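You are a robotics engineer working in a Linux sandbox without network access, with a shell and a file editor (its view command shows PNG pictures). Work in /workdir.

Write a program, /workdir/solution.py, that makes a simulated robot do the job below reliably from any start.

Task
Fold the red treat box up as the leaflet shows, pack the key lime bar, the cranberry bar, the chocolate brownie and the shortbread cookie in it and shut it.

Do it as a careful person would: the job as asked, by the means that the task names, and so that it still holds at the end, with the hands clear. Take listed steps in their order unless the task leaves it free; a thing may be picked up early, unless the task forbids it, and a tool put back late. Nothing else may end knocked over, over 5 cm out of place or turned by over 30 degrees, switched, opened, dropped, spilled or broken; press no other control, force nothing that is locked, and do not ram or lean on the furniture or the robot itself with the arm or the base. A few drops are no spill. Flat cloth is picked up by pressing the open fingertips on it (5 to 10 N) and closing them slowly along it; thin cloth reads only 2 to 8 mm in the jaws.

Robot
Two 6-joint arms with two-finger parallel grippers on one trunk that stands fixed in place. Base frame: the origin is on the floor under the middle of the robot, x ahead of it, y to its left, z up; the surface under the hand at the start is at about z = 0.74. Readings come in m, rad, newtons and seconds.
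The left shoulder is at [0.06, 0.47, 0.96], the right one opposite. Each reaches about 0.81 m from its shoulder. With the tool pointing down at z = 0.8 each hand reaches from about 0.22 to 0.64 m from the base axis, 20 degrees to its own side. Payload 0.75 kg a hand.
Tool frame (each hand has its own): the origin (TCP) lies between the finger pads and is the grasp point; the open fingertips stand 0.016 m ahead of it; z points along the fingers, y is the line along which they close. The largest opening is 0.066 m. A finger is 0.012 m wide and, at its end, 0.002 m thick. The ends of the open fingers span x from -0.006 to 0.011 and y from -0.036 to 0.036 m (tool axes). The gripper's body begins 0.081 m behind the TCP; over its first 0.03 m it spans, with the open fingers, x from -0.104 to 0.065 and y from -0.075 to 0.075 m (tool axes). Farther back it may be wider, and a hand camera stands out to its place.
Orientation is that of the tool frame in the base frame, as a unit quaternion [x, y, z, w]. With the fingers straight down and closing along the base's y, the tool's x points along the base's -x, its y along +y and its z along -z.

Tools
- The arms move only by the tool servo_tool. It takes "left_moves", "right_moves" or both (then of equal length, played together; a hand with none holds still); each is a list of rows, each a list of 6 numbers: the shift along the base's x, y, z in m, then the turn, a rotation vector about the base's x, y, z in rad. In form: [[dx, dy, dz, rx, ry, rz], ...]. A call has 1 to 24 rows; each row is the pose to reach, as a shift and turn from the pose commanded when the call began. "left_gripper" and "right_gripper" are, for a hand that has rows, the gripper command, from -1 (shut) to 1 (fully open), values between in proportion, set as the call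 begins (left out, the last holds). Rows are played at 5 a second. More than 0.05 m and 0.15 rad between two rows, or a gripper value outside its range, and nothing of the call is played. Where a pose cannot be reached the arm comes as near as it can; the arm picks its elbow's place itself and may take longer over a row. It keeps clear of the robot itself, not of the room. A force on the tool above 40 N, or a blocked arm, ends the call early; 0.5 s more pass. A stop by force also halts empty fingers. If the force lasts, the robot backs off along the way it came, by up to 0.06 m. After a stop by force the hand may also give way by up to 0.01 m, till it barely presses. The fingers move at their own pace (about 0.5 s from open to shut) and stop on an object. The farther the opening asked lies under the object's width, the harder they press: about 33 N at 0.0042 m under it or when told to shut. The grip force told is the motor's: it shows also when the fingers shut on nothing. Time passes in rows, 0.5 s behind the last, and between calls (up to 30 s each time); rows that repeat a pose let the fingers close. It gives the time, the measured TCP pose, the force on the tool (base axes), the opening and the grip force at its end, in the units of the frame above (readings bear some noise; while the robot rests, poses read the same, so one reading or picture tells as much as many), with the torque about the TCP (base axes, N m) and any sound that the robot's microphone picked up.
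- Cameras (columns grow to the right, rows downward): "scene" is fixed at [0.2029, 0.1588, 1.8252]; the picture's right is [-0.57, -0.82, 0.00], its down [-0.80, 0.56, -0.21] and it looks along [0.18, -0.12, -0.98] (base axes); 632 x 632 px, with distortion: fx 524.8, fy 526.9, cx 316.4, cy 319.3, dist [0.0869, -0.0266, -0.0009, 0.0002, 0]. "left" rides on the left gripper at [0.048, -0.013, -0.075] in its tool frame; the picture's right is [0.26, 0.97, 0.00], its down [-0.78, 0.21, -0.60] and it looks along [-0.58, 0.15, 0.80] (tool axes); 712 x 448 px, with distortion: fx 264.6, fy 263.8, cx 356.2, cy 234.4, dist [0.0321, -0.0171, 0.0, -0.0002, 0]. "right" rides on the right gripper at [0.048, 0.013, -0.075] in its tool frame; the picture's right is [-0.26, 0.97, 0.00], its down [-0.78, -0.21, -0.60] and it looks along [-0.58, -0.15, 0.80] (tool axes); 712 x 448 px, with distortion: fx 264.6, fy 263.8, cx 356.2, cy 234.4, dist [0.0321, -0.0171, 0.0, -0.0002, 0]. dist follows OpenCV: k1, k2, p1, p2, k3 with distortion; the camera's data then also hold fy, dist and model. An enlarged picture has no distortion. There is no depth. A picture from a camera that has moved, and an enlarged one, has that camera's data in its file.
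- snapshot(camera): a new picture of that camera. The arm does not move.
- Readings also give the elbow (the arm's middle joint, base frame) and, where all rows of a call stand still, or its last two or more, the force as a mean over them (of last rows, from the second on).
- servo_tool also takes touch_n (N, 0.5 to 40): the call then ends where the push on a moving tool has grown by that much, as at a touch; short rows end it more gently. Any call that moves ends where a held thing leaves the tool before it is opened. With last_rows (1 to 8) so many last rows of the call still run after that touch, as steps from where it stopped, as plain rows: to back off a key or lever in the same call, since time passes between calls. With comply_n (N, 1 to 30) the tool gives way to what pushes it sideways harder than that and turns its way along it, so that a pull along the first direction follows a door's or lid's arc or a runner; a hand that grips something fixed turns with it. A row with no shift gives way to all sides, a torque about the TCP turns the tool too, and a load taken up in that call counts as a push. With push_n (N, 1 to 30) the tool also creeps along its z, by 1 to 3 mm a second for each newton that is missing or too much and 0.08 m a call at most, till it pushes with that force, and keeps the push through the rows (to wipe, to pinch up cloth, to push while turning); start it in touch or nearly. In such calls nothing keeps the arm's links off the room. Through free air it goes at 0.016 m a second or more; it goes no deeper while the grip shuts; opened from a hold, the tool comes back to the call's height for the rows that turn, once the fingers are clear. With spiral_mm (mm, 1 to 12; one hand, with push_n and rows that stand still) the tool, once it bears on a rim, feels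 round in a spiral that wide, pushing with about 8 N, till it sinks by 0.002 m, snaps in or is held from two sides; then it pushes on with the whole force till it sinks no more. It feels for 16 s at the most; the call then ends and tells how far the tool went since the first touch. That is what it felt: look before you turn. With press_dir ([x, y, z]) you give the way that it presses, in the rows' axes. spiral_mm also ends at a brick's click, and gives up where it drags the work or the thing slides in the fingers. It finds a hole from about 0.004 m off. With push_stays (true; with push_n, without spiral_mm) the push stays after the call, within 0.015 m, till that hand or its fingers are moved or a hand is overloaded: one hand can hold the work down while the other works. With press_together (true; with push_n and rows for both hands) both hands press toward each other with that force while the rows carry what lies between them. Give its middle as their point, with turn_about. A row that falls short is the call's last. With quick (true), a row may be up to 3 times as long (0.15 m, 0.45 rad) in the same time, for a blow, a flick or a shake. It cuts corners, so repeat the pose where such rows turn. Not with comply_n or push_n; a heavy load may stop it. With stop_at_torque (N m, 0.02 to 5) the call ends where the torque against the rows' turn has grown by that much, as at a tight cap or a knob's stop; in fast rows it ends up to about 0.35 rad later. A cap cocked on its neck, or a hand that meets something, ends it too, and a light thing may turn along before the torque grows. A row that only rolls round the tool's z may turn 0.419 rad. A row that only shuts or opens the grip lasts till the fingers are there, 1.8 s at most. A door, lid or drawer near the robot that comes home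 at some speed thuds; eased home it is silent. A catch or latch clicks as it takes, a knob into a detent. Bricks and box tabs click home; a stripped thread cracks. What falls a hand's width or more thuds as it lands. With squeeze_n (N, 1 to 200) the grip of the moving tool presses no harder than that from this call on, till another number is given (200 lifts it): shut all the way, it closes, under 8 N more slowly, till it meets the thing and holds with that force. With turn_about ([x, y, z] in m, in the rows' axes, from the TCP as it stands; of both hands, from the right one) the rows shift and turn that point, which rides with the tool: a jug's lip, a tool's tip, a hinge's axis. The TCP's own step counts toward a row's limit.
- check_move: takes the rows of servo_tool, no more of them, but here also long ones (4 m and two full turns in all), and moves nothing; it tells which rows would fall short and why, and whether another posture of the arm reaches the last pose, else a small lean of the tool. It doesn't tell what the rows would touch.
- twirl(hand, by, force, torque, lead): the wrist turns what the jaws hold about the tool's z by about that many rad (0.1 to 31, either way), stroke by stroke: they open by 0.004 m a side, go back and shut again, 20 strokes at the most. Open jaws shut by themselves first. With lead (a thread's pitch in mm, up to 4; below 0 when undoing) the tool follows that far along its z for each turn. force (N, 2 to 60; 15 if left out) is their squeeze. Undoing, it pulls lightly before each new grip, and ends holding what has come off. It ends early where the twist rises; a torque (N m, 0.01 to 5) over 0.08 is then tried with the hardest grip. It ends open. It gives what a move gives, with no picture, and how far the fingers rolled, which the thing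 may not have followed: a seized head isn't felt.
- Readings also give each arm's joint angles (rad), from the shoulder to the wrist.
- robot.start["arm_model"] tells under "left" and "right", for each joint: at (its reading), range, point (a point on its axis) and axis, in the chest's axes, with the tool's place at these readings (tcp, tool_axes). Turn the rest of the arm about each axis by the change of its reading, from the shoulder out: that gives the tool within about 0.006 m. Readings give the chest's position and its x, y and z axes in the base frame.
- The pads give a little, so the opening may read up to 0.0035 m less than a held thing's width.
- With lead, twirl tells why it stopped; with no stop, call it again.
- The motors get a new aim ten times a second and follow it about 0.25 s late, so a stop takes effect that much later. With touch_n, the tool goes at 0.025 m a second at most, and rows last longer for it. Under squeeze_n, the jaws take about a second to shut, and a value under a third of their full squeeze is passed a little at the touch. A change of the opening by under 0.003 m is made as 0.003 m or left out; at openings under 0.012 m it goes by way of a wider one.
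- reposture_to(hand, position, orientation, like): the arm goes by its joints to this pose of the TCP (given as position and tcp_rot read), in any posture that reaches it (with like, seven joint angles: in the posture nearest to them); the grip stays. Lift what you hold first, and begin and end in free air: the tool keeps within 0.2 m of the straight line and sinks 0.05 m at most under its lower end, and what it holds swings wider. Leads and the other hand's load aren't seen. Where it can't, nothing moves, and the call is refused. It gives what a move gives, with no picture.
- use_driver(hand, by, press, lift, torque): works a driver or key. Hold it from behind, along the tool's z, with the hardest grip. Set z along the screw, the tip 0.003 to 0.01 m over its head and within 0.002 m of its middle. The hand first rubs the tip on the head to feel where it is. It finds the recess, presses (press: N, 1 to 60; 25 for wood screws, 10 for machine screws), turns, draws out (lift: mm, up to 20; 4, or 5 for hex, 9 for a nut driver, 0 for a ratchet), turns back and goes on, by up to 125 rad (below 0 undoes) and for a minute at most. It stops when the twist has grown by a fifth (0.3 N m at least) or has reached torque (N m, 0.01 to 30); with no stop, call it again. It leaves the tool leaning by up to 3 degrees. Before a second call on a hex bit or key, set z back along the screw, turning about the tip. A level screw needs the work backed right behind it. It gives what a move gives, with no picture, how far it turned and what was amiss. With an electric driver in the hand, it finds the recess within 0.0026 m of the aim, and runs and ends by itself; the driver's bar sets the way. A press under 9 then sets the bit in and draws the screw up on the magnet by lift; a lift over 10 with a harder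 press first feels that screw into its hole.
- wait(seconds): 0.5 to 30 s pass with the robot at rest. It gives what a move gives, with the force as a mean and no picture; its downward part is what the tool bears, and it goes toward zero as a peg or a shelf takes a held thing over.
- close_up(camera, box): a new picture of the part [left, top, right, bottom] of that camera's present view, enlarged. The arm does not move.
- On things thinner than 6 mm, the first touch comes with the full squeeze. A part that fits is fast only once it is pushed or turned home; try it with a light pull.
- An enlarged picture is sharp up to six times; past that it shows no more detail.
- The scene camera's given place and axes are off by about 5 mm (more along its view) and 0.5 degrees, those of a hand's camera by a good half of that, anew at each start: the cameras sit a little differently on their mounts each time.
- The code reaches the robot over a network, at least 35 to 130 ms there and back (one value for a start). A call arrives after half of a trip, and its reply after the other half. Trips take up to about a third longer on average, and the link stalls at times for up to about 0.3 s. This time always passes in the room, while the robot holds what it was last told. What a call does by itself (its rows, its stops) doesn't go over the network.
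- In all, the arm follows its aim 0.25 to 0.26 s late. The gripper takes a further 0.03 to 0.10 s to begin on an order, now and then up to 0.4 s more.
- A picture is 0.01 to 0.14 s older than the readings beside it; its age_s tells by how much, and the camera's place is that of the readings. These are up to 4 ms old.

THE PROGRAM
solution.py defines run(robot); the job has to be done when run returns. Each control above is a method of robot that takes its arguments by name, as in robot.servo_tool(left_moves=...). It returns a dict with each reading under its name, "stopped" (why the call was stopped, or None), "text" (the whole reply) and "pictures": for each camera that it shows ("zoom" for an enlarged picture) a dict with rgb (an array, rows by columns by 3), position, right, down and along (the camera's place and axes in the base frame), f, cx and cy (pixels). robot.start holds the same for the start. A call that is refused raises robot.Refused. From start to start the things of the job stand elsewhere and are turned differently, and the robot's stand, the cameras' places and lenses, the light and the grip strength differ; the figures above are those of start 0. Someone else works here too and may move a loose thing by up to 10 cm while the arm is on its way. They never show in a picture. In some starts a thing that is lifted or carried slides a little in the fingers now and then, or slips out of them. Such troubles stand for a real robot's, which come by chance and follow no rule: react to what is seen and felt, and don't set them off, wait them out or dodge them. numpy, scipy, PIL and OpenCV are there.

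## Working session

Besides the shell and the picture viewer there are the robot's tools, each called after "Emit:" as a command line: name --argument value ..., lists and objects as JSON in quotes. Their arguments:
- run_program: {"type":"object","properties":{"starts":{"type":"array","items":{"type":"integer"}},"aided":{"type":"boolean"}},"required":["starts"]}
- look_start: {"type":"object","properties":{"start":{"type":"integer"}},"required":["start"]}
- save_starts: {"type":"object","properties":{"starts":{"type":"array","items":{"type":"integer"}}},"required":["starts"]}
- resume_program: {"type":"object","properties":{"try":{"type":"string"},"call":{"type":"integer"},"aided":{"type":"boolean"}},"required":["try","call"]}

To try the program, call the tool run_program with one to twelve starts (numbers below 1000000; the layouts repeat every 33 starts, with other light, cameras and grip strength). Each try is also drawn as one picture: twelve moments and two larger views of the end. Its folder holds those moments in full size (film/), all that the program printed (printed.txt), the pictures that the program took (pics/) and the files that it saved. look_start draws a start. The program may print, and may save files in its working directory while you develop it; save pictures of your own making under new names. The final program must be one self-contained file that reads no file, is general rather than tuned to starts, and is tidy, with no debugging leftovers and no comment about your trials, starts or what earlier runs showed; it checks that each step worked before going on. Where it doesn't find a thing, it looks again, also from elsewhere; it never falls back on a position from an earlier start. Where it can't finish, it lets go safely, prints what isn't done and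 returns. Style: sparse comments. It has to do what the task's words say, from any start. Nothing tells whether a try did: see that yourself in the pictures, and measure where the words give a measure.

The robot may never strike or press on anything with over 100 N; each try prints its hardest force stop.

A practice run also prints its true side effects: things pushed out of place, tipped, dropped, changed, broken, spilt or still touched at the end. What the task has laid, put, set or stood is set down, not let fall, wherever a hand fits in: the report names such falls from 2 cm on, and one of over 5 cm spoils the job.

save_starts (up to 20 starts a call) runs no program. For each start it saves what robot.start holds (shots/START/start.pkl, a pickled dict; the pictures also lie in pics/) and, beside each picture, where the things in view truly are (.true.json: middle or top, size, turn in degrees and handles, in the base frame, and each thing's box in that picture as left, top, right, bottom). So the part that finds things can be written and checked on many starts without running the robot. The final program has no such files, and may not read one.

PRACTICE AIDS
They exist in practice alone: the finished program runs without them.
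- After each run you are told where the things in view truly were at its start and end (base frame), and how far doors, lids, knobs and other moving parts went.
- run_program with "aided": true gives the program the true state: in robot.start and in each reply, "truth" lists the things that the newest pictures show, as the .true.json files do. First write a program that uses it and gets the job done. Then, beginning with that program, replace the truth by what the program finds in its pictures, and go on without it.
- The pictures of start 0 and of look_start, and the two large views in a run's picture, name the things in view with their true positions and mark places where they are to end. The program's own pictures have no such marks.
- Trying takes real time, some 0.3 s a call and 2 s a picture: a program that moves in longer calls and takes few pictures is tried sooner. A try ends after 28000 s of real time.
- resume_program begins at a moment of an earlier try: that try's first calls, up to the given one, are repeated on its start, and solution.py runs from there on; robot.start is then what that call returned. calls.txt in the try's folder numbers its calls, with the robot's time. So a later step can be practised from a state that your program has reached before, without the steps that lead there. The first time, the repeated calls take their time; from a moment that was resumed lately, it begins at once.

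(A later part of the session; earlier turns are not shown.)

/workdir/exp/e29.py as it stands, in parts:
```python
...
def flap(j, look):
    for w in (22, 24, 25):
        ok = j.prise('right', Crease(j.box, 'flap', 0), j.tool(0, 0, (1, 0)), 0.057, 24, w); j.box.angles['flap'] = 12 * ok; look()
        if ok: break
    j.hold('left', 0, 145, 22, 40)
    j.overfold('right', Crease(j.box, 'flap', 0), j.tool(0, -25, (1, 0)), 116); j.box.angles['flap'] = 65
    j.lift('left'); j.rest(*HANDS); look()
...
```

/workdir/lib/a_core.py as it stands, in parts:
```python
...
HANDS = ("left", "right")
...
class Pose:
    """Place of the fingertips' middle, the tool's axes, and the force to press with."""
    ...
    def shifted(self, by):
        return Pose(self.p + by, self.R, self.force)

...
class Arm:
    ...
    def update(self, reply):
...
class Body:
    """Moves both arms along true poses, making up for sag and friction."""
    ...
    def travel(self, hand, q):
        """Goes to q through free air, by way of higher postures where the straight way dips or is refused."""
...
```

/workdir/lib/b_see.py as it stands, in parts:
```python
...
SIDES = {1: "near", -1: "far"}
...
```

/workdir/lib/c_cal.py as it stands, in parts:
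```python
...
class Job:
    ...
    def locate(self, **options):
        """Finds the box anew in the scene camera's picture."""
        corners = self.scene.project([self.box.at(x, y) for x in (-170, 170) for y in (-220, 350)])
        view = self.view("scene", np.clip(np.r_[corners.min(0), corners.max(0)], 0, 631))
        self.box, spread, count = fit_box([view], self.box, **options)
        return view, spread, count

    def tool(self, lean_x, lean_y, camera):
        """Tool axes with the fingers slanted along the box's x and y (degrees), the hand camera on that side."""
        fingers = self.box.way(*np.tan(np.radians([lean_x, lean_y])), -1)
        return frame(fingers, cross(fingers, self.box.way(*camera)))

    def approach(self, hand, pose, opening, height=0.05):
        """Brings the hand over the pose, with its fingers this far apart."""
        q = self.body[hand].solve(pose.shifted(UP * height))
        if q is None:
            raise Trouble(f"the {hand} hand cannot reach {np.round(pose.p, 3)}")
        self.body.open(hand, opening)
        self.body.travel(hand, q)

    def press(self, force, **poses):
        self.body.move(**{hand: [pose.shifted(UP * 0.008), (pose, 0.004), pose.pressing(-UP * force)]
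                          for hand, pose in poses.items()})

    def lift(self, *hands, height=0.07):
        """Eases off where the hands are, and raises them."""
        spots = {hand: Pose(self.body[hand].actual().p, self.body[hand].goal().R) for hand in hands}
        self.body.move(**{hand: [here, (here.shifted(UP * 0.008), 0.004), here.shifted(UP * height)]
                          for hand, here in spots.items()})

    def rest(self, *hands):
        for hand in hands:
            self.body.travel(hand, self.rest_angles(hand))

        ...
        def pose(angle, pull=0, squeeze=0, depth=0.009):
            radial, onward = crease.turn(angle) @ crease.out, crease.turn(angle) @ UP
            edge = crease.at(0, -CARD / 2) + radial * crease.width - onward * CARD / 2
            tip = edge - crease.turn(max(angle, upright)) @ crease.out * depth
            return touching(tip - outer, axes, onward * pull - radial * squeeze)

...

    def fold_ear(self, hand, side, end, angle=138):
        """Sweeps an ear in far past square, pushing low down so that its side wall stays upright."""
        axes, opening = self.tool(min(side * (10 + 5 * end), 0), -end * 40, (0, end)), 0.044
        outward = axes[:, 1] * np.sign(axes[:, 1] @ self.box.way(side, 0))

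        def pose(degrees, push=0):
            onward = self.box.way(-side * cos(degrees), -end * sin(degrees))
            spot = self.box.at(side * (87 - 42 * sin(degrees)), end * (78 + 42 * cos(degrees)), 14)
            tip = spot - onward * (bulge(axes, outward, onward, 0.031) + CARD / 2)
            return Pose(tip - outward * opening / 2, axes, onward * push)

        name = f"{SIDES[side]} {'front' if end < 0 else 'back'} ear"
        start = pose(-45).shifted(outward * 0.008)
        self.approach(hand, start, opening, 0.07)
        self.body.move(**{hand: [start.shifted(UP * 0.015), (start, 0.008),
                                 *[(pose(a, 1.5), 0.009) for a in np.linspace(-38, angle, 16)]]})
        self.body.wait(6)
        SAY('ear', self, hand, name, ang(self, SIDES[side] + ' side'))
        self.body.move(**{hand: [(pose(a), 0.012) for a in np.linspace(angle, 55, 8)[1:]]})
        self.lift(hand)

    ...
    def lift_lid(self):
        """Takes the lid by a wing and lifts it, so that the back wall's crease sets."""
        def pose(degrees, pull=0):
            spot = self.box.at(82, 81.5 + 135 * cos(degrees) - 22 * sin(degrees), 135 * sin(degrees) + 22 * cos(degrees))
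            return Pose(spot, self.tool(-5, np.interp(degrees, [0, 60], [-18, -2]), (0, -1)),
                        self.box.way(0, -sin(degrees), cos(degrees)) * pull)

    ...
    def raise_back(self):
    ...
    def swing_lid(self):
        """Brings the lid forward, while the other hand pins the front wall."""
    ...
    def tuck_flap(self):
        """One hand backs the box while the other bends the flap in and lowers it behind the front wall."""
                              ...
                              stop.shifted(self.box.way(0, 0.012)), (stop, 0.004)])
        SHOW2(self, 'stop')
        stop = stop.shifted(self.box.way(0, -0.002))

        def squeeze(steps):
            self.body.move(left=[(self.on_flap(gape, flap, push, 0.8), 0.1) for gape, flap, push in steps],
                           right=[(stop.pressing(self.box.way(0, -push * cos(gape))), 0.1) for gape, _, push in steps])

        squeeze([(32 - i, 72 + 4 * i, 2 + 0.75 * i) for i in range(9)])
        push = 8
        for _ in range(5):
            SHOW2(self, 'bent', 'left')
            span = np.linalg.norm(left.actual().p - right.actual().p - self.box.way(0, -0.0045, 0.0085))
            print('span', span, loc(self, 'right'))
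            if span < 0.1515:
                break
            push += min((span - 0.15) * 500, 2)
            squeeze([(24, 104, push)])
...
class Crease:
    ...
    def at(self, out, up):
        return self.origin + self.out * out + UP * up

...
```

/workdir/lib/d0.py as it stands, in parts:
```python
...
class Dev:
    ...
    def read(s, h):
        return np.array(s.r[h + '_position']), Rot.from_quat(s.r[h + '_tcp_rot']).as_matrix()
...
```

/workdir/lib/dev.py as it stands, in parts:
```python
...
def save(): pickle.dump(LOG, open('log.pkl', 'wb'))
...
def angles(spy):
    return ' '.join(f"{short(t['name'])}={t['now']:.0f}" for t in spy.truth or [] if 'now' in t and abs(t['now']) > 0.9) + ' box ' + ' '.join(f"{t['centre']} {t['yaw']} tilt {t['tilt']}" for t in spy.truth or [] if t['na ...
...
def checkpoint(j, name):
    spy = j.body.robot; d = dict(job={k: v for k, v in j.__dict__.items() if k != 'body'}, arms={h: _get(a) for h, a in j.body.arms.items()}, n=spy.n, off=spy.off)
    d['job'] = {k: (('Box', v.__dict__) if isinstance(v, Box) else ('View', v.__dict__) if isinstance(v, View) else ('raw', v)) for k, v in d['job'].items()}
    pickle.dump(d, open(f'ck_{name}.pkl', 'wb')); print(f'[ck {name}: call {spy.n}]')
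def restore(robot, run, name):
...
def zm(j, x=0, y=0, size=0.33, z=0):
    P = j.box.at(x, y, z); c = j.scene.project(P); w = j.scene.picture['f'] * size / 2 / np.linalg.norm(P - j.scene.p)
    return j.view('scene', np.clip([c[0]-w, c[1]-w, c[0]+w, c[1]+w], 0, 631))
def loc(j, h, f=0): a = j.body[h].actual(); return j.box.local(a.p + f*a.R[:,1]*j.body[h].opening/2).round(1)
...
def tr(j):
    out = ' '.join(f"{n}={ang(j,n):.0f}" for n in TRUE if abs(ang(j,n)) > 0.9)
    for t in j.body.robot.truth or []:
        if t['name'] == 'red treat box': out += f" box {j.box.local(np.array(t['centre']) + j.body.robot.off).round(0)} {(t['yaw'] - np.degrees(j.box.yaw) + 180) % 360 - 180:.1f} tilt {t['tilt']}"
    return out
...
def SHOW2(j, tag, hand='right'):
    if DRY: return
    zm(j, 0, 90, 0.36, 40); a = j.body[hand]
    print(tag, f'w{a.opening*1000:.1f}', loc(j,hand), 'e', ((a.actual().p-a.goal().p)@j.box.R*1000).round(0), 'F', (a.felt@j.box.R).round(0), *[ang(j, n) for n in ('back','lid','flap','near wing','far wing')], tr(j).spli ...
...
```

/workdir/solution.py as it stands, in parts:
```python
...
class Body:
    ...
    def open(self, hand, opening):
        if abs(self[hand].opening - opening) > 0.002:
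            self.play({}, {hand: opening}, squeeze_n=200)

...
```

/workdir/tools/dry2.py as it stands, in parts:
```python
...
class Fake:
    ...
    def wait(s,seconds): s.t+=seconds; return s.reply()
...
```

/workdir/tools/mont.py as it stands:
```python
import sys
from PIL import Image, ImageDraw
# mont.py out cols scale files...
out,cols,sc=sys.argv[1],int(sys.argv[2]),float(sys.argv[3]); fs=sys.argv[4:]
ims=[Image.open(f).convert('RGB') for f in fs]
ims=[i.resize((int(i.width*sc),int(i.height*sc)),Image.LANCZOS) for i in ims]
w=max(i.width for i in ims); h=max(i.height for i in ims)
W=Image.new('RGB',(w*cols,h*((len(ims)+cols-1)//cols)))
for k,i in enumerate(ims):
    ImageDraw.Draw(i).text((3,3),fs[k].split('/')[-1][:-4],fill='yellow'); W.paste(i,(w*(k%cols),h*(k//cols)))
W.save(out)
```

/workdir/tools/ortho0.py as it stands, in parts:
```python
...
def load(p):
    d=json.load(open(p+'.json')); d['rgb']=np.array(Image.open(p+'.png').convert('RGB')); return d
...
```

Emit:
resume_program --try "runs/040_start18" --call 187 --aided true

```text
start 18: the program ran to its end; ended at 669 s after 133 calls; force stops 0; side effects: none; picture: runs/045_start18/film.png
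truly, at the start (base frame, m): red treat box middle [0.424, 0.149, 0.741], turned -175.0 degrees; key lime bar middle [0.431, 0.468, 0.749], turned -144.0 degrees; red treat box inside top [0.424, 0.148, 0.743], turned -175.0 degrees; cranberry bar middle [0.326, 0.401, 0.749], turned -169.0 degrees; chocolate brownie middle [0.588, 0.349, 0.749], turned 123.0 degrees; shortbread cookie middle [0.48, -0.237, 0.749], turned 94.0 degrees; red treat box right back ear middle [0.323, 0.035, 0.741], turned to 0.0 degrees (shut 90.0, open 0.0); red treat box right lid wing middle [0.342, -0.068, 0.741], turned to 0.0 degrees (shut 90.0, open 0.0); red treat box inner wall middle [0.41, 0.309, 0.741], turned to 0.0 degrees (shut 90.0, open 0.0); red treat box wall top middle [0.412, 0.282, 0.741], turned to -0.0 degrees (shut 90.0, open 0.0); red treat box right side middle [0.314, 0.14, 0.741], turned to 0.0 degrees (shut 90.0, open 0.0); red treat box front wall middle [0.415, 0.255, 0.741], turned to -0.0 degrees (shut 90.0, open 0.0); red treat box back wall middle [0.433, 0.044, 0.741], turned to -0.0 degrees (shut 90.0, open 0.0); red treat box lid middle [0.442, -0.056, 0.741], turned to 0.0 degrees (shut 90.0, open 0.0); red treat box left front ear middle [0.525, 0.266, 0.741], turned to -0.0 degrees (shut 90.0, open 0.0); red treat box right front ear middle [0.304, 0.247, 0.741], turned to -0.0 degrees (shut 90.0, open 0.0)
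truly, at the end (base frame, m): red treat box middle [0.428, 0.297, 0.741], turned -180.0 degrees; key lime bar middle [0.431, 0.468, 0.749], turned -144.0 degrees; red treat box inside top [0.428, 0.295, 0.743], turned -180.0 degrees; cranberry bar middle [0.326, 0.401, 0.749], turned -169.0 degrees; chocolate brownie middle [0.588, 0.349, 0.749], turned 123.0 degrees; shortbread cookie middle [0.48, -0.237, 0.749], turned 94.0 degrees; red treat box wall top middle [0.428, 0.375, 0.79], turned to 88.8 degrees (shut 90.0, open 0.0); red treat box right side middle [0.341, 0.297, 0.766], turned to 89.2 degrees (shut 90.0, open 0.0); red treat box inner wall middle [0.428, 0.372, 0.766], turned to 90.4 degrees (shut 90.0, open 0.0); red treat box front wall middle [0.428, 0.379, 0.766], turned to 89.4 degrees (shut 90.0, open 0.0); red treat box right lid wing middle [0.346, 0.147, 0.841], turned to 86.5 degrees (shut 90.0, open 0.0); red treat box right back ear middle [0.368, 0.215, 0.766], turned to 82.4 degrees (shut 90.0, open 0.0); red treat box lid flap middle [0.429, 0.106, 0.91], turned to 67.4 degrees (shut 90.0, open 0.0); red treat box left side middle [0.515, 0.297, 0.766], turned to 89.2 degrees (shut 90.0, open 0.0); red treat box lid middle [0.429, 0.133, 0.829], turned to 33.1 degrees (shut 90.0, open 0.0); red treat box back wall middle [0.429, 0.194, 0.752], turned to 26.3 degrees (shut 90.0, open 0.0)
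truly, parts that move: red treat box right back ear turns from 90 (shut) to 0 (open) degrees: 0 at the start, 0 to 82.8 on the way, 82.4 at the end; red treat box right lid wing turns from 90 (shut) to 0 (open) degrees: 0 at the start, 0 to 157 on the way, 86.5 at the end; red treat box inner wall turns from 90 (shut) to 0 (open) degrees: 0 at the start, 0 to 97.8 on the way, 90.4 at the end; red treat box wall top turns from 90 (shut) to 0 (open) degrees: -0 at the start, -0 to 88.8 on the way, 88.8 at the end; red treat box right side turns from 90 (shut) to 0 (open) degrees: 0 at the start, 0 to 90 on the way, 89.2 at the end; red treat box front wall turns from 90 (shut) to 0 (open) degrees: -0 at the start, -0 to 89.5 on the way, 89.4 at the end; red treat box back wall turns from 90 (shut) to 0 (open) degrees: -0 at the start, -0.2 to 51.3 on the way, 26.3 at the end; red treat box lid turns from 90 (shut) to 0 (open) degrees: 0 at the start, -1 to 70.5 on the way, 33.1 at the end
4.] F [-3. -0. 16.] 9.8 0.0597
prise t418 w45.1 [-108.8  236.5   19.2] e [ 3.  3. -3.] F [-8. -3. 16.] 42.7 0.0578
prise t439 w51.8 [119.8 235.8  21.7] e [-0.  0. -1.] F [ 4. -0. 21.] 36.9 0.0548
hooked t456 w64.3 [-115.4  238.1   -0.1] e [ 2. -2. -1.] F [-10.  -3.  -4.] 21.7
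dwelt t470 w64.3 [-50.8 244.   10.9] e [ 3.  4. -6.] F [-3.  0.  6.] 156.9 10N lag -1.7
hooked t482 w64.3 [119.9 238.4   0.9] e [ 2. -2. -1.] F [8. 5. 5.] 14.9
dwelt t496 w64.0 [ 53.8 239.8  14.2] e [ 0. -0. -4.] F [ 4. -1.  5.] 157.0 9N lag 0.1
[ck wings: call 248]
prise t523 w52.4 [  4.  315.6  21.6] e [-0. -1. -2.] F [ 2.  8. 22.] 37.5 0.0556
hooked t538 w64.3 [ -0.3 315.8  -1.7] e [-0. -0. -1.] F [6. 7. 4.] 15.0
dwelt t551 w64.5 [  1.3 266.9  29. ] e [ 1. -5. -0.] F [3. 7. 2.] 116.6 10N lag -0.2
[ck flap: call 272]
gripped w2.4 [ 84.7 215.7  20.3] e [ 3. -1. -2.] F [-1. -1.  4.] nan -0.0 67.6 86.0 nan  [ 0. -0.  0.] 0.1 tilt 0
lifted w3.0 [ 82.3 135.2 124.1] e [ 0.  1. -2.] F [ 4. 13. -1.] 51.3 5.6 67.6 88.6 nan  [ 0. -0.  0.] 0.1 tilt 0
let go w29.7 [ 80.5 183.6 181.7] e [-2. -0.  1.] F [-2.  0. -4.] 17.6 nan nan 85.8 nan  [ 0. -0.  0.] 0.1 tilt 0
raised w0.0 [  0.1  68.1 149.4] e [ 0. -1.  0.] F [5. 7. 2.] nan 53.6 67.8 85.8 92.3  [-0. -2.  0.] 1.1 tilt 0
back w0.0 [  1.4 225.5 113.7] e [ 1. -0. -0.] F [-1. -2.  2.] nan 24.3 67.8 nan nan  [-0. -2.  0.] 1.1 tilt 0
[ck back: call 295]
swung w0.0 [  2.4   0.3 105.2] e [ 2. -0. -4.] F [ 8. 12.  3.] nan 69.7 67.4 86.5 92.4  [  4. -84.   0.] 5.1 tilt 0
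[ck swung: call 300]
over w0.0 [  1.7 -62.4 121.7] e [ 2.  1. -1.] F [-1.  1.  3.] 27.7 35.7 67.4 86.5 92.4  [   8. -172.    0.] 3.1 tilt 0
stop w0.0 [ 0.8 88.4 39.4] e [ 1.  1. -2.] F [7. 7. 4.] 26.3 33.1 67.4 86.5 92.4  [   8. -172.    0.] 3.1 tilt 0
bent w0.0 [  9.4 -56.1  88.8] e [ 9.  8. -5.] F [ 5. -1.  3.] 26.3 33.1 67.4 86.5 92.4  [   8. -172.    0.] 3.1 tilt 0
span 0.1312166805102577 [ 8.3 74.8 44.8]
in w0.0 [  7.  -59.6  56.6] e [ 7. 10. -0.] F [-1.  0.  4.] 26.3 33.1 67.4 86.5 92.4  [   8. -172.    0.] 3.1 tilt 0
eased w0.0 [  2.9 -83.4  61.4] e [ 3. -0. -1.] F [-8.  2. -7.] 26.3 33.1 67.4 86.5 92.4  [   8. -172.    0.] 3.1 tilt 0
home w0.0 [  7.3 -58.   38.8] e [  7.  -3. -11.] F [ 3. -2.  3.] 26.3 33.1 67.4 86.5 92.4  [   8. -172.    0.] 3.1 tilt 0
free w0.0 [ 68.8 511.4 240.5] e [0. 1. 1.] F [-7. -3.  2.] nan 33.1 67.4 86.5 nan  [   8. -172.    0.] 3.1 tilt 0
later w0.0 [ 70.3 513.5 240.6] e [2. 3. 1.] F [-3. -1.  0.] nan 33.1 67.4 86.5 nan  [   8. -172.    0.] 3.1 tilt 0
```

```bash
cd /workdir; cat runs/043_start18/printed.txt | cut -c1-170; echo; head -5 runs/045_start18/printed.txt; diff <(sed -n '/def behind_lid/,/def on_flap/p' runs/045_start18/solution.py) <(sed -n '/def behind_lid/,/def shut/p' runs/043_start18/solution.py) | head -70; cat > /tmp/a.py <<'E'
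import pickle,sys,numpy as np
log=pickle.load(open(f'runs/{sys.argv[1]}/log.pkl','rb'))
for i,(n,k,r) in enumerate(log):
    if not r.get('clock') or not float(sys.argv[2])<=r['clock']<=float(sys.argv[3]): continue
    t=[(x['centre'],x['yaw']) for x in r.get('truth') or [] if x['name']=='red treat box']
    w=[(x['name'][14:],x['now']) for x in r.get('truth') or [] if any(s in x['name'] for s in sys.argv[4:]) and 'now' in x]
    print(i,n[:5],r.get('clock'),t,sorted(w),r.get('right_position'),r.get('right_force'))
E
python /tmp/a.py 045_start18 560 640 back 'box lid'
```

```text
gripped w2.4 [ 84.6 217.5  18.9] e [ 3.  1. -3.] F [-2. -1.  4.] nan -0.2 88.3 84.5 nan  [ 1. -0.  0.] 0.5 tilt 0
lifted w2.7 [ 82.  140.4 124.5] e [ 0.  6. -2.] F [ 9. 18.  2.] 60.6 -9.7 88.1 87.8 nan  [ 1. -0.  0.] 0.5 tilt 0
let go w29.7 [ 82.5 184.8 179. ] e [-1.  0. -0.] F [-0.  1. -4.] 23.5 nan nan 85.8 nan  [ 1. -0.  0.] 0.5 tilt 0
[ck lifted: call 270]
raised w0.0 [ -0.5  66.7 148.3] e [-0. -3. -1.] F [6. 7. 1.] 90.5 8.9 88.0 nan 86.8  [ 1. -0.  0.] 0.5 tilt 0
back w0.0 [  1.1 225.6 114.1] e [ 1. -0. -0.] F [-1. -1.  4.] 41.7 0.3 88.0 nan nan  [ 1. -0.  0.] 0.5 tilt 0
[ck back: call 279]
guide w0.0 [  1.5 -72.4  49.7] e [ 2. -1. -2.] F [ 0.  1. 11.] nan 0.2 88.0 85.8 86.8  [ 1. -0.  0.] 0.5 tilt 0
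lid 50 w0.0 [  2.3   0.6 110.9] e [ 2. -2. -3.] F [ 8. 12.  4.] 90.5 51.7 88.0 86.3 86.8  [ 1. -1.  1.] 0.5 tilt 0
lid 68 w0.0 [  1.8 -13.7  86.3] e [ 2. -1. -2.] F [11. 17.  6.] 90.5 68.9 88.2 86.9 87.0  [ 1. -1.  1.] 0.5 tilt 0
lid 74 w0.0 [ -0.5 -16.5  85.2] e [-1. -0.  7.] F [11. 18. 15.] 90.6 69.1 88.7 87.0 87.0  [-2. -4.  0.] 1.5 tilt 0
lid 78 w0.0 [ -2.8 -19.5  85.1] e [-3. -2. 13.] F [10. 19. 16.] 90.6 69.3 89.4 87.2 87.2  [-4. -7.  0.] 2.5 tilt 0
lid 82 w0.0 [  0.9 -19.3  59.1] e [ 1. -0. -6.] F [2. 4. 5.] 88.9 88.6 94.5 87.7 87.6  [-5. -7.  0.] 2.5 tilt 0
lid 86 w0.0 [  4.9 -21.   49.2] e [ 5. -1. -9.] F [ 9. 10.  7.] 90.5 92.0 88.3 87.8 87.8  [-5. -7.  0.] 2.5 tilt 0
home w0.0 [  4.5 -23.   49.1] e [ 4. -3. -3.] F [ 4.  4. 11.] 90.3 92.2 88.1 87.8 87.8  [-3. -8.  0.] 3.5 tilt 0
free w0.0 [ 95.6 509.  241. ] e [0. 0. 1.] F [-7. -2.  2.] nan 55.9 88.6 87.8 87.0  [ -3. -14.   0.] 2.5 tilt 0
later w0.0 [ 97.2 511.  240.5] e [2. 2. 1.] F [-3. -1. -0.] nan 55.9 88.6 87.8 87.0  [ -3. -14.   0.] 2.5 tilt 0

prise t395 w44.6 [-103.4  234.9   18.3] e [ 8.  1. -4.] F [-3. -0. 16.] 9.8 0.0597
prise t418 w45.1 [-108.8  236.5   19.2] e [ 3.  3. -3.] F [-8. -3. 16.] 42.7 0.0578
prise t439 w51.8 [119.8 235.8  21.7] e [-0.  0. -1.] F [ 4. -0. 21.] 36.9 0.0548
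hooked t456 w64.3 [-115.4  238.1   -0.1] e [ 2. -2. -1.] F [-10.  -3.  -4.] 21.7
dwelt t470 w64.3 [-50.8 244.   10.9] e [ 3.  4. -6.] F [-3.  0.  6.] 156.9 10N lag -1.7
38c38
<     def on_flap(self, gape, flap, push=0, close=0):
---
>     def shut_lid(self):
84 repos 560.5 [([0.426, 0.125, 0.742], 177.0)] [('lid', 0.0), ('lid flap', 67.7)] [0.3385, -0.3843, 1.0008] [5.7, 4.0, 0.6]
86 repos 562.6 [([0.426, 0.125, 0.742], 177.0)] [('back wall', -0.0), ('left back ear', 81.0), ('lid', 0.0), ('right back ear', 80.3)] [0.338, -0.3854, 1.0012] [5.8, 2.7, 1.2]
87 servo 564.6 [([0.426, 0.125, 0.741], 177.0)] [('back wall', 0.1), ('left back ear', 81.0), ('lid', -0.0), ('right back ear', 80.3)] [0.3378, -0.3856, 1.0011] [4.9, 2.7, 1.9]
88 servo 565.6 [([0.426, 0.125, 0.741], 177.0)] [('back wall', 0.1), ('left back ear', 81.0), ('lid', -0.0), ('right back ear', 80.3)] [0.338, -0.3863, 1.0008] [5.8, 2.2, 0.6]
89 repos 568.2 [([0.426, 0.125, 0.741], 177.0)] [('back wall', 0.1), ('left back ear', 81.0), ('right back ear', 80.3)] [0.3324, -0.0983, 0.8383] [-3.9, -6.5, 2.3]
90 servo 569.8 [([0.426, 0.125, 0.741], 177.0)] [('left back ear', 81.0), ('lid', -0.0), ('lid flap', 67.7)] [0.3312, -0.0991, 0.7771] [0.7, 1.2, 3.6]
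91 servo 572.9 [([0.426, 0.125, 0.741], 177.0)] [('left back ear', 81.0), ('lid', -0.0), ('lid flap', 67.6)] [0.3296, -0.0984, 0.7764] [1.4, 0.7, 4.1]
93 servo 578.0 [([0.426, 0.125, 0.741], 177.0)] [('back wall', 51.1), ('lid', 5.6), ('lid flap', 67.6)] [0.3379, -0.0167, 0.8832] [-5.9, -13.4, -1.4]
94 wait 581.6 [([0.426, 0.125, 0.741], 177.0)] [('back wall', 51.3), ('lid', 5.6), ('lid flap', 67.6)] [0.338, -0.0161, 0.8836] [-4.4, -12.3, -0.7]
96 servo 583.3 [([0.426, 0.125, 0.741], 177.0)] [('left back ear', 82.2), ('lid', 4.5), ('lid flap', 67.6)] [0.3333, -0.0644, 0.8489] [4.4, 10.3, -4.2]
97 servo 584.4 [([0.426, 0.125, 0.741], 177.0)] [('left back ear', 81.6), ('lid', -1.0), ('right back ear', 80.8)] [0.335, -0.0662, 0.8486] [5.2, 7.4, -2.5]
98 servo 586.2 [([0.426, 0.125, 0.741], 177.0)] [('back wall', 17.6), ('left back ear', 81.6), ('right back ear', 80.8)] [0.3371, -0.0663, 0.9398] [1.7, -0.2, -4.0]
100 servo 587.4 [([0.426, 0.125, 0.741], 177.0)] [('back wall', 17.6), ('left back ear', 81.6), ('right back ear', 80.8)] [0.3368, -0.0664, 0.9407] [2.0, 0.9, -4.4]
101 repos 591.7 [([0.426, 0.125, 0.741], 177.0)] [('back wall', 17.6), ('left back ear', 81.6), ('lid flap', 67.6), ('right back ear', 80.8)] [0.4092, -0.1898, 0.8727] [6.3, 2.4, -3.0]
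102 servo 597.2 [([0.427, 0.127, 0.741], 178.0)] [('lid', 49.7), ('lid flap', 67.8)] [0.4177, 0.013, 0.915] [-6.8, -7.8, 0.8]
103 servo 598.4 [([0.427, 0.127, 0.741], 178.0)] [('lid', 53.6), ('lid flap', 67.8)] [0.4187, 0.0454, 0.9047] [-7.4, -8.5, 1.7]
104 wait 604.0 [([0.427, 0.127, 0.741], 178.0)] [('lid', 53.6), ('lid flap', 67.8)] [0.4192, 0.0466, 0.9046] [-5.6, -7.2, 2.4]
106 servo 607.3 [([0.427, 0.127, 0.741], 178.0)] [('left back ear', 81.6), ('lid', 24.3), ('lid flap', 67.8), ('right back ear', 81.2)] [0.4118, -0.1085, 0.8716] [1.1, 1.7, 2.3]
108 servo 609.7 [([0.427, 0.127, 0.741], 178.0)] [('lid', 24.1), ('lid flap', 67.8)] [0.4111, -0.1087, 0.8708] [0.6, 1.3, 2.2]
109 repos 611.4 [([0.427, 0.127, 0.741], 178.0)] [('lid', 24.1), ('lid flap', 67.8)] [0.4111, -0.1089, 0.8705] [0.1, 0.9, 4.0]
110 servo 613.5 [([0.427, 0.127, 0.742], 178.0)] [('lid', 24.1), ('lid flap', 67.8)] [0.4114, -0.1095, 0.8703] [-0.2, 0.7, 1.7]
111 servo 618.9 [([0.427, 0.207, 0.741], -178.0)] [('lid', 70.5), ('lid flap', 67.4)] [0.42, 0.1137, 0.8596] [-8.4, -11.1, 2.7]
113 servo 620.7 [([0.427, 0.221, 0.742], -178.0)] [('back wall', 44.0), ('lid', 62.9), ('lid flap', 67.4)] [0.4201, 0.114, 0.8591] [-9.4, -10.9, 2.7]
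114 servo 623.6 [([0.428, 0.297, 0.741], -180.0)] [('back wall', 27.7), ('left back ear', 82.8), ('lid', 35.7), ('lid flap', 67.4), ('right back ear', 82.8)] [0.419, 0.1148, 0.8582] [-7.3, -9.2, 2.3]
116 servo 626.4 [([0.428, 0.297, 0.741], -180.0)] [('back wall', 26.3), ('left back ear', 82.4), ('lid', 33.1), ('lid flap', 67.4), ('right back ear', 82.4)] [0.4175, 0.0282, 0.7967] [-7.0, -7.1, 3.8]
118 servo 629.2 [([0.428, 0.297, 0.741], -180.0)] [('back wall', 26.3), ('left back ear', 82.4), ('lid', 33.1), ('lid flap', 67.4), ('right back ear', 82.4)] [0.4106, 0.0418, 0.8019] [-1.4, -1.0, 2.1]
120 servo 631.4 [([0.428, 0.297, 0.741], -180.0)] [('back wall', 26.3), ('left back ear', 82.4), ('lid', 33.1), ('lid flap', 67.4), ('right back ear', 82.4)] [0.4108, 0.0422, 0.8021] [-1.3, -2.1, 1.8]
122 servo 632.8 [([0.428, 0.297, 0.741], -180.0)] [('back wall', 26.3), ('left back ear', 82.4), ('lid', 33.1), ('lid flap', 67.4), ('right back ear', 82.4)] [0.4146, 0.0368, 0.7996] [-2.6, -0.7, 4.5]
124 servo 635.5 [([0.428, 0.297, 0.741], -180.0)] [('back wall', 26.3), ('left back ear', 82.4), ('lid', 33.1), ('lid flap', 67.4), ('right back ear', 82.4)] [0.4148, 0.0368, 0.7995] [-0.2, 0.1, 3.0]
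```

View /workdir/runs/045_start18/film.png

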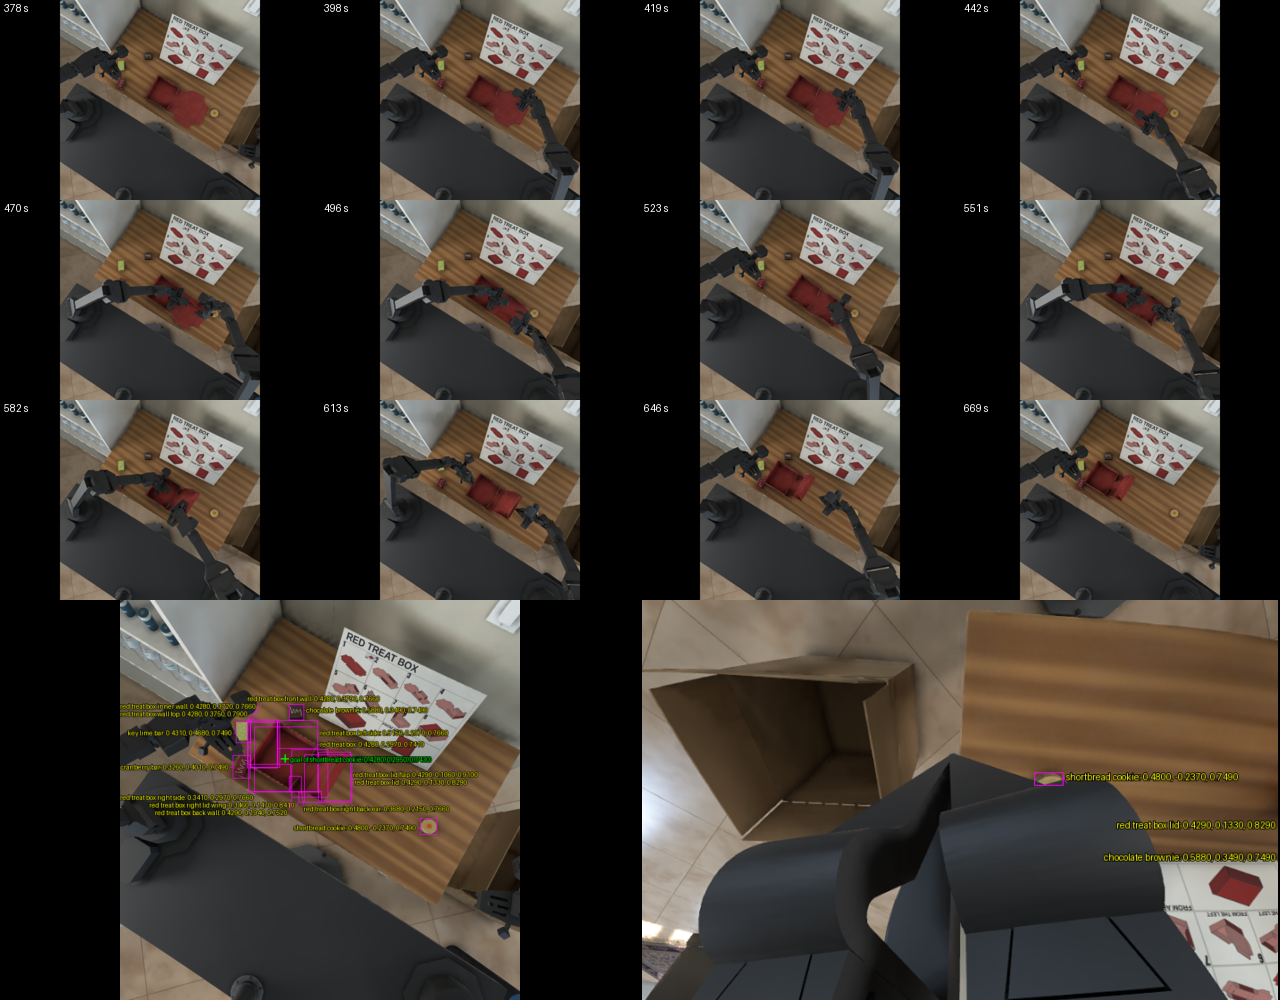

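```bash
cd /workdir
python - <<'E'
s=open('lib/c_cal.py').read()
s=s.replace("def fold_ear(self, hand, side, end, angle=138):","def fold_ear(self, hand, side, end, angle=138, now=-35):")
s=s.replace("start = pose(-45).shifted(outward * 0.008)","start = pose(now - 10).shifted(outward * 0.008)")
s=s.replace("for a in np.linspace(-38, angle, 16)]","for a in np.linspace(now, angle, 2 + int((angle - now) / 12))]")
open('lib/c_cal.py','w').write(s)
E
cat > exp/e30.py <<'E'
def ears(j):
    pin = Pose(j.box.at(0, -76, 52), j.tool(0, 45, (1, 0)))
    j.approach("left", pin, 0, 0.05); j.press(18, left=pin)
    for s in (-1, 1): j.fold_ear('right', s, 1, 158, 72); j.box.angles[SIDES[s] + ' back ear'] = 92
def run(robot):
    j = restore(robot, '045_start18', 'flap'); b = j.body
    try:
        ears(j); checkpoint(j, 'ears'); zm(j, 0, 60, 0.22); print(tr(j))
        j.lift_lid(); j.raise_back(); j.lift('left', height=0.09); checkpoint(j, 'back')
        j.swing_lid(); checkpoint(j, 'swung'); j.tuck_flap(); j.rest(*HANDS); SHOW2(j, 'free'); b.wait(20); SHOW2(j, 'later')
    finally: save()
E
./mk exp/e30.py; python tools/dry2.py "0.426,0.125,177" "G['SHOW2']=lambda *a:0; j.box.angles.update(FOLDED|{'near wing':88,'far wing':90,'flap':67})" "ears(j)" "j.lift_lid()"
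```

```text
G['SHOW2']=lambda *a:0; j.box.angles.update(FOLDED 0s 
ears(j) 39s table=32 box=18 leaflet=112 lim=10 reach=50 platform=102 hands=105 q4=18 -dq=-8
j.lift_lid() 18s table=88 box=59 leaflet=224 lim=21 reach=71 platform=45 hands=177 q4=25 -dq=-7
```

Emit:
resume_program --try "runs/045_start18" --call 272 --aided true

```text
start 18: the program ran to its end; ended at 700 s after 60 calls; force stops 0; side effects: none; picture: runs/046_start18/film.png
truly, at the start (base frame, m): red treat box middle [0.424, 0.149, 0.741], turned -175.0 degrees; key lime bar middle [0.431, 0.468, 0.749], turned -144.0 degrees; red treat box inside top [0.424, 0.148, 0.743], turned -175.0 degrees; cranberry bar middle [0.326, 0.401, 0.749], turned -169.0 degrees; chocolate brownie middle [0.588, 0.349, 0.749], turned 123.0 degrees; shortbread cookie middle [0.48, -0.237, 0.749], turned 94.0 degrees; red treat box right back ear middle [0.323, 0.035, 0.741], turned to 0.0 degrees (shut 90.0, open 0.0); red treat box right lid wing middle [0.342, -0.068, 0.741], turned to 0.0 degrees (shut 90.0, open 0.0); red treat box inner wall middle [0.41, 0.309, 0.741], turned to 0.0 degrees (shut 90.0, open 0.0); red treat box wall top middle [0.412, 0.282, 0.741], turned to -0.0 degrees (shut 90.0, open 0.0); red treat box right side middle [0.314, 0.14, 0.741], turned to 0.0 degrees (shut 90.0, open 0.0); red treat box front wall middle [0.415, 0.255, 0.741], turned to -0.0 degrees (shut 90.0, open 0.0); red treat box back wall middle [0.433, 0.044, 0.741], turned to -0.0 degrees (shut 90.0, open 0.0); red treat box lid middle [0.442, -0.056, 0.741], turned to 0.0 degrees (shut 90.0, open 0.0); red treat box left front ear middle [0.525, 0.266, 0.741], turned to -0.0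 degrees (shut 90.0, open 0.0); red treat box right front ear middle [0.304, 0.247, 0.741], turned to -0.0 degrees (shut 90.0, open 0.0)
truly, at the end (base frame, m): red treat box middle [0.425, 0.166, 0.741], turned 177.0 degrees; key lime bar middle [0.431, 0.468, 0.749], turned -144.0 degrees; red treat box inside top [0.425, 0.164, 0.743], turned 177.0 degrees; cranberry bar middle [0.326, 0.401, 0.749], turned -169.0 degrees; chocolate brownie middle [0.588, 0.349, 0.749], turned 123.0 degrees; shortbread cookie middle [0.48, -0.237, 0.749], turned 94.0 degrees; red treat box wall top middle [0.428, 0.244, 0.79], turned to 88.8 degrees (shut 90.0, open 0.0); red treat box front wall middle [0.429, 0.248, 0.766], turned to 89.4 degrees (shut 90.0, open 0.0); red treat box inner wall middle [0.428, 0.24, 0.766], turned to 90.4 degrees (shut 90.0, open 0.0); red treat box right side middle [0.338, 0.17, 0.766], turned to 89.8 degrees (shut 90.0, open 0.0); red treat box right lid wing middle [0.337, 0.058, 0.859], turned to 87.7 degrees (shut 90.0, open 0.0); red treat box lid flap middle [0.419, 0.038, 0.938], turned to 68.2 degrees (shut 90.0, open 0.0); red treat box left side middle [0.511, 0.162, 0.766], turned to 89.9 degrees (shut 90.0, open 0.0); red treat box right back ear middle [0.361, 0.093, 0.766], turned to 94.4 degrees (shut 90.0, open 0.0); red treat box lid middle [0.419, 0.037, 0.852], turned to 30.2 degrees (shut 90.0, open 0.0); flashlight battery middle [0.546, 0.68, 0.889], turned -90.0 degrees
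truly, parts that move: red treat box right back ear turns from 90 (shut) to 0 (open) degrees: 0 at the start, 0 to 159.8 on the way, 94.4 at the end; red treat box right lid wing turns from 90 (shut) to 0 (open) degrees: 0 at the start, 0 to 157 on the way, 87.7 at the end; red treat box inner wall turns from 90 (shut) to 0 (open) degrees: 0 at the start, 0 to 97.8 on the way, 90.4 at the end; red treat box wall top turns from 90 (shut) to 0 (open) degrees: -0 at the start, -0 to 88.8 on the way, 88.8 at the end; red treat box right side turns from 90 (shut) to 0 (open) degrees: 0 at the start, 0 to 90 on the way, 89.8 at the end; red treat box front wall turns from 90 (shut) to 0 (open) degrees: -0 at the start, -0 to 90.5 on the way, 89.4 at the end; red treat box back wall turns from 90 (shut) to 0 (open) degrees: -0 at the start, -0.5 to 90.7 on the way, 48.2 at the end; red treat box lid turns from 90 (shut) to 0 (open) degrees: 0 at the start, -1.3 to 57.3 on the way, 30.2 at the end
ear t578 w44.0 [-28.   40.3   3.9] e [-3. -0.  1.] F [7. 9. 3.] 159.9 90.0
ear t592 w44.0 [61.  41.4 13.4] e [ 0. -2. -0.] F [4. 8. 4.] 159.8 89.9
[ck ears: call 285]
near side=90 far side=90 far front ear=90 near back ear=95 far back ear=95 front=90 top=84 inner=95 near wing=93 box [ 1. -1.  1.] 1.1 tilt 0
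gripped w2.4 [ 84.6 217.9  18.9] e [ 3.  1. -3.] F [-0.  1.  3.] -0.2 0.0 67.6 84.1 nan  [ 1. -1.  1.] 0.1 tilt 0
lifted w3.0 [ 80.9 135.5 127.9] e [-1.  1.  2.] F [ 5. 14.  0.] nan 9.2 66.4 89.0 nan  [ 1. -2.  3.] 0.1 tilt 2
let go w29.7 [ 84.6 183.6 178.5] e [ 0. -0. -1.] F [-1. -0. -4.] nan nan 66.4 85.8 nan  [ 1. -2.  1.] 0.1 tilt 0
raised w0.0 [  0.8  67.7 148. ] e [ 1. -2. -1.] F [5. 8. 1.] nan 8.8 67.8 85.8 92.3  [-0. -4.  1.] 0.1 tilt 0
back w0.0 [  1.1 224.8 112.6] e [ 1. -1. -2.] F [-0. -1.  4.] nan 0.3 67.8 85.8 92.3  [-0. -4.  0.] 0.1 tilt 0
[ck back: call 307]
swung w0.0 [  1.8  -0.5 105.7] e [ 2. -1. -4.] F [ 8. 13.  2.] 90.7 53.2 67.8 87.7 92.3  [-0. -4.  1.] 1.1 tilt 0
[ck swung: call 312]
over w0.0 [ -0.  -63.5 121.7] e [-0. -0. -1.] F [-2.  1.  4.] 90.7 57.2 70.2 87.7 92.3  [ 2. -3.  0.] 1.1 tilt 0
stop w0.0 [ 0.4 86.8 39.7] e [ 0. -1. -1.] F [6. 7. 3.] 90.7 57.3 70.2 nan 92.3  [ 2. -3.  0.] 1.1 tilt 0
bent w0.0 [  7.  -56.5  90.6] e [ 7.  7. -3.] F [ 0. -1.  3.] 52.1 30.2 nan 87.7 92.3  [  4. -39.   0.] 0.1 tilt 0
span 0.13386002976710015 [ 8.5 75.9 42.9]
in w0.0 [  7.4 -59.1  57.4] e [ 7. 11.  0.] F [-0.  1.  3.] 51.6 30.2 nan nan nan  [  4. -40.   0.] 0.1 tilt 0
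eased w0.0 [  0.9 -84.9  61.3] e [ 1. -2. -2.] F [-8.  2. -6.] 48.2 30.2 nan 87.7 92.3  [  4. -41.   0.] 0.1 tilt 0
home w0.0 [  4.4 -57.3  41.1] e [ 4. -2. -9.] F [ 3. -1.  2.] 48.2 30.2 nan nan nan  [  4. -41.   0.] 0.1 tilt 0
free w0.0 [ 69.  510.5 240.9] e [ 1. -0.  1.] F [-6. -4.  1.] nan 30.2 68.2 87.7 nan  [  4. -41.   0.] 0.1 tilt 0
later w0.0 [ 70.3 513.1 240.4] e [2. 2. 0.] F [-2. -1.  0.] nan 30.2 68.2 87.7 nan  [  4. -41.   0.] 0.1 tilt 0
```

```bash
cd /workdir; ls runs/046_start18/pics/*.png | tail -12; python /tmp/a.py 046_start18 655 680 'back wall' 'box lid' | cut -c1-200; python tools/mont.py view/m.png 3 0.55 $(ls runs/046_start18/pics/*.png | tail -9 | head -4)
```

```text
runs/046_start18/pics/349_zoom.png
runs/046_start18/pics/355_zoom.png
runs/046_start18/pics/357_zoom.png
runs/046_start18/pics/363_zoom.png
runs/046_start18/pics/366_zoom.png
runs/046_start18/pics/368_zoom.png
runs/046_start18/pics/370_zoom.png
runs/046_start18/pics/372_zoom.png
runs/046_start18/pics/374_zoom.png
runs/046_start18/pics/377_zoom.png
runs/046_start18/pics/382_zoom.png
runs/046_start18/pics/385_zoom.png
41 servo 655.1 [([0.425, 0.128, 0.741], 178.0)] [('back wall', 90.7), ('lid', 57.1), ('lid flap', 70.2)] [0.419, 0.1163, 0.8597] [-7.1, -8.7, 3.2]
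43 servo 657.9 [([0.425, 0.128, 0.741], 178.0)] [('back wall', 90.7), ('lid', 57.3), ('lid flap', 70.2)] [0.4179, 0.0298, 0.797] [-6.4, -6.4, 2.9]
45 servo 660.5 [([0.425, 0.164, 0.741], 177.0)] [('back wall', 52.1), ('lid', 30.2)] [0.4104, 0.0407, 0.8] [-4.9, -7.0, 3.4]
47 servo 662.7 [([0.425, 0.165, 0.741], 177.0)] [('back wall', 51.6), ('lid', 30.2)] [0.4096, 0.0417, 0.8001] [-4.5, -5.2, 1.9]
49 servo 664.0 [([0.425, 0.166, 0.741], 177.0)] [('back wall', 48.2), ('lid', 30.2)] [0.4154, 0.0363, 0.7991] [-3.0, -2.8, 2.9]
51 servo 666.8 [([0.425, 0.166, 0.741], 177.0)] [('back wall', 48.2), ('lid', 30.2)] [0.4155, 0.0362, 0.7989] [-3.1, -2.2, 2.1]
52 wait 672.5 [([0.425, 0.166, 0.741], 177.0)] [('back wall', 48.2), ('lid', 30.2)] [0.4156, 0.0357, 0.7983] [-3.0, -2.3, 2.4]
54 servo 673.5 [([0.425, 0.166, 0.741], 177.0)] [('back wall', 48.2), ('lid', 30.2)] [0.4208, 0.0108, 0.8091] [8.3, 7.5, -5.5]
55 servo 675.3 [([0.425, 0.166, 0.741], 177.0)] [('back wall', 48.2), ('lid', 30.2), ('lid flap', 68.2)] [0.4223, 0.009, 0.8785] [1.3, 1.1, -6.0]
56 repos 677.3 [([0.425, 0.166, 0.741], 177.0)] [('back wall', 48.2), ('lid', 30.2), ('lid flap', 68.2)] [0.4224, 0.0091, 0.8792] [0.7, 1.0, -4.6]
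57 repos 679.5 [([0.425, 0.166, 0.741], 177.0)] [('lid', 30.2), ('lid flap', 68.2)] [0.338, -0.3839, 1.0015] [6.4, 3.7, 1.4]
```

View /workdir/view/m.png

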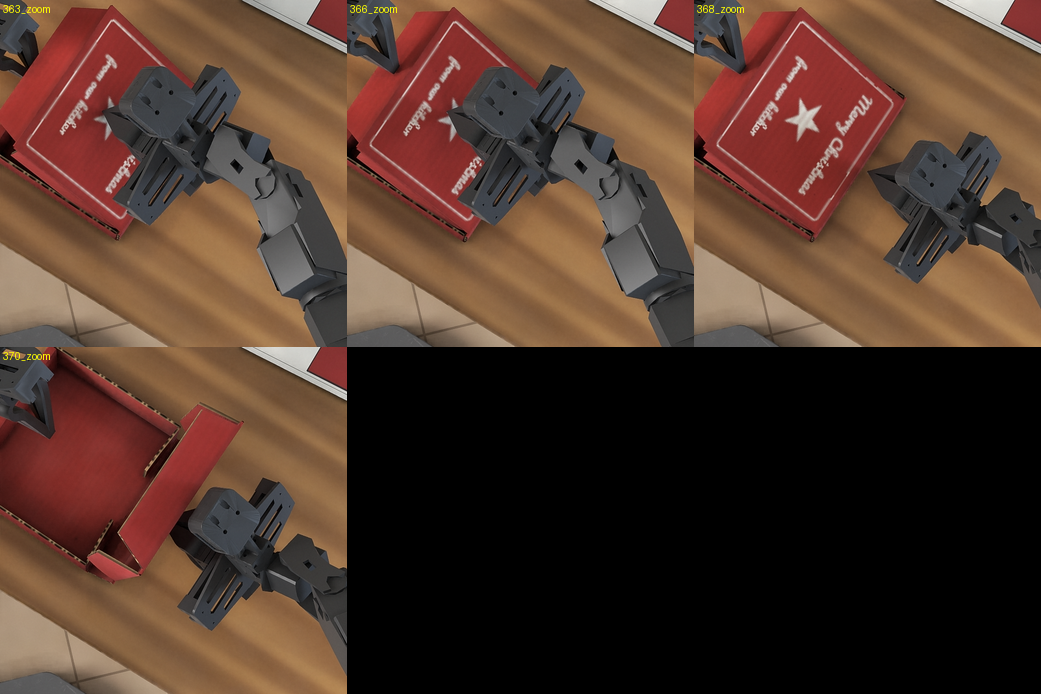

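```bash
cd /workdir
python - <<'E'
s=open('lib/c_cal.py').read()
s=s.replace("spot = self.box.at(82, 81.5 + 135","spot = self.box.at(76, 81.5 + 135")
s=s.replace('''        squeeze([(32 - i, 72 + 4 * i, 2 + 0.75 * i) for i in range(9)])
''','''        for step in ((33, 72, 2), (33, 80, 4), (32, 88, 6), (30, 96, 7), (27, 101, 8), (24, 104, 8)):
            squeeze([step] * 2)
            SHOW2(self, f'{step} {loc(self, "right")}', 'left')
''')
open('lib/c_cal.py','w').write(s)
E
cat > exp/e31.py <<'E'
def run(robot):
    j = restore(robot, '046_start18', 'ears'); b = j.body
    try:
        j.lift_lid(); j.raise_back(); j.lift('left', height=0.09); j.rest('left'); j.box.angles.update(back=45); j.locate(creases=('back',)); checkpoint(j, 'back')
        j.swing_lid(); checkpoint(j, 'swung'); j.tuck_flap(); j.rest(*HANDS); SHOW2(j, 'free'); b.wait(20); SHOW2(j, 'later')
    finally: save()
E
./mk exp/e31.py
```

```text
(no output)
```

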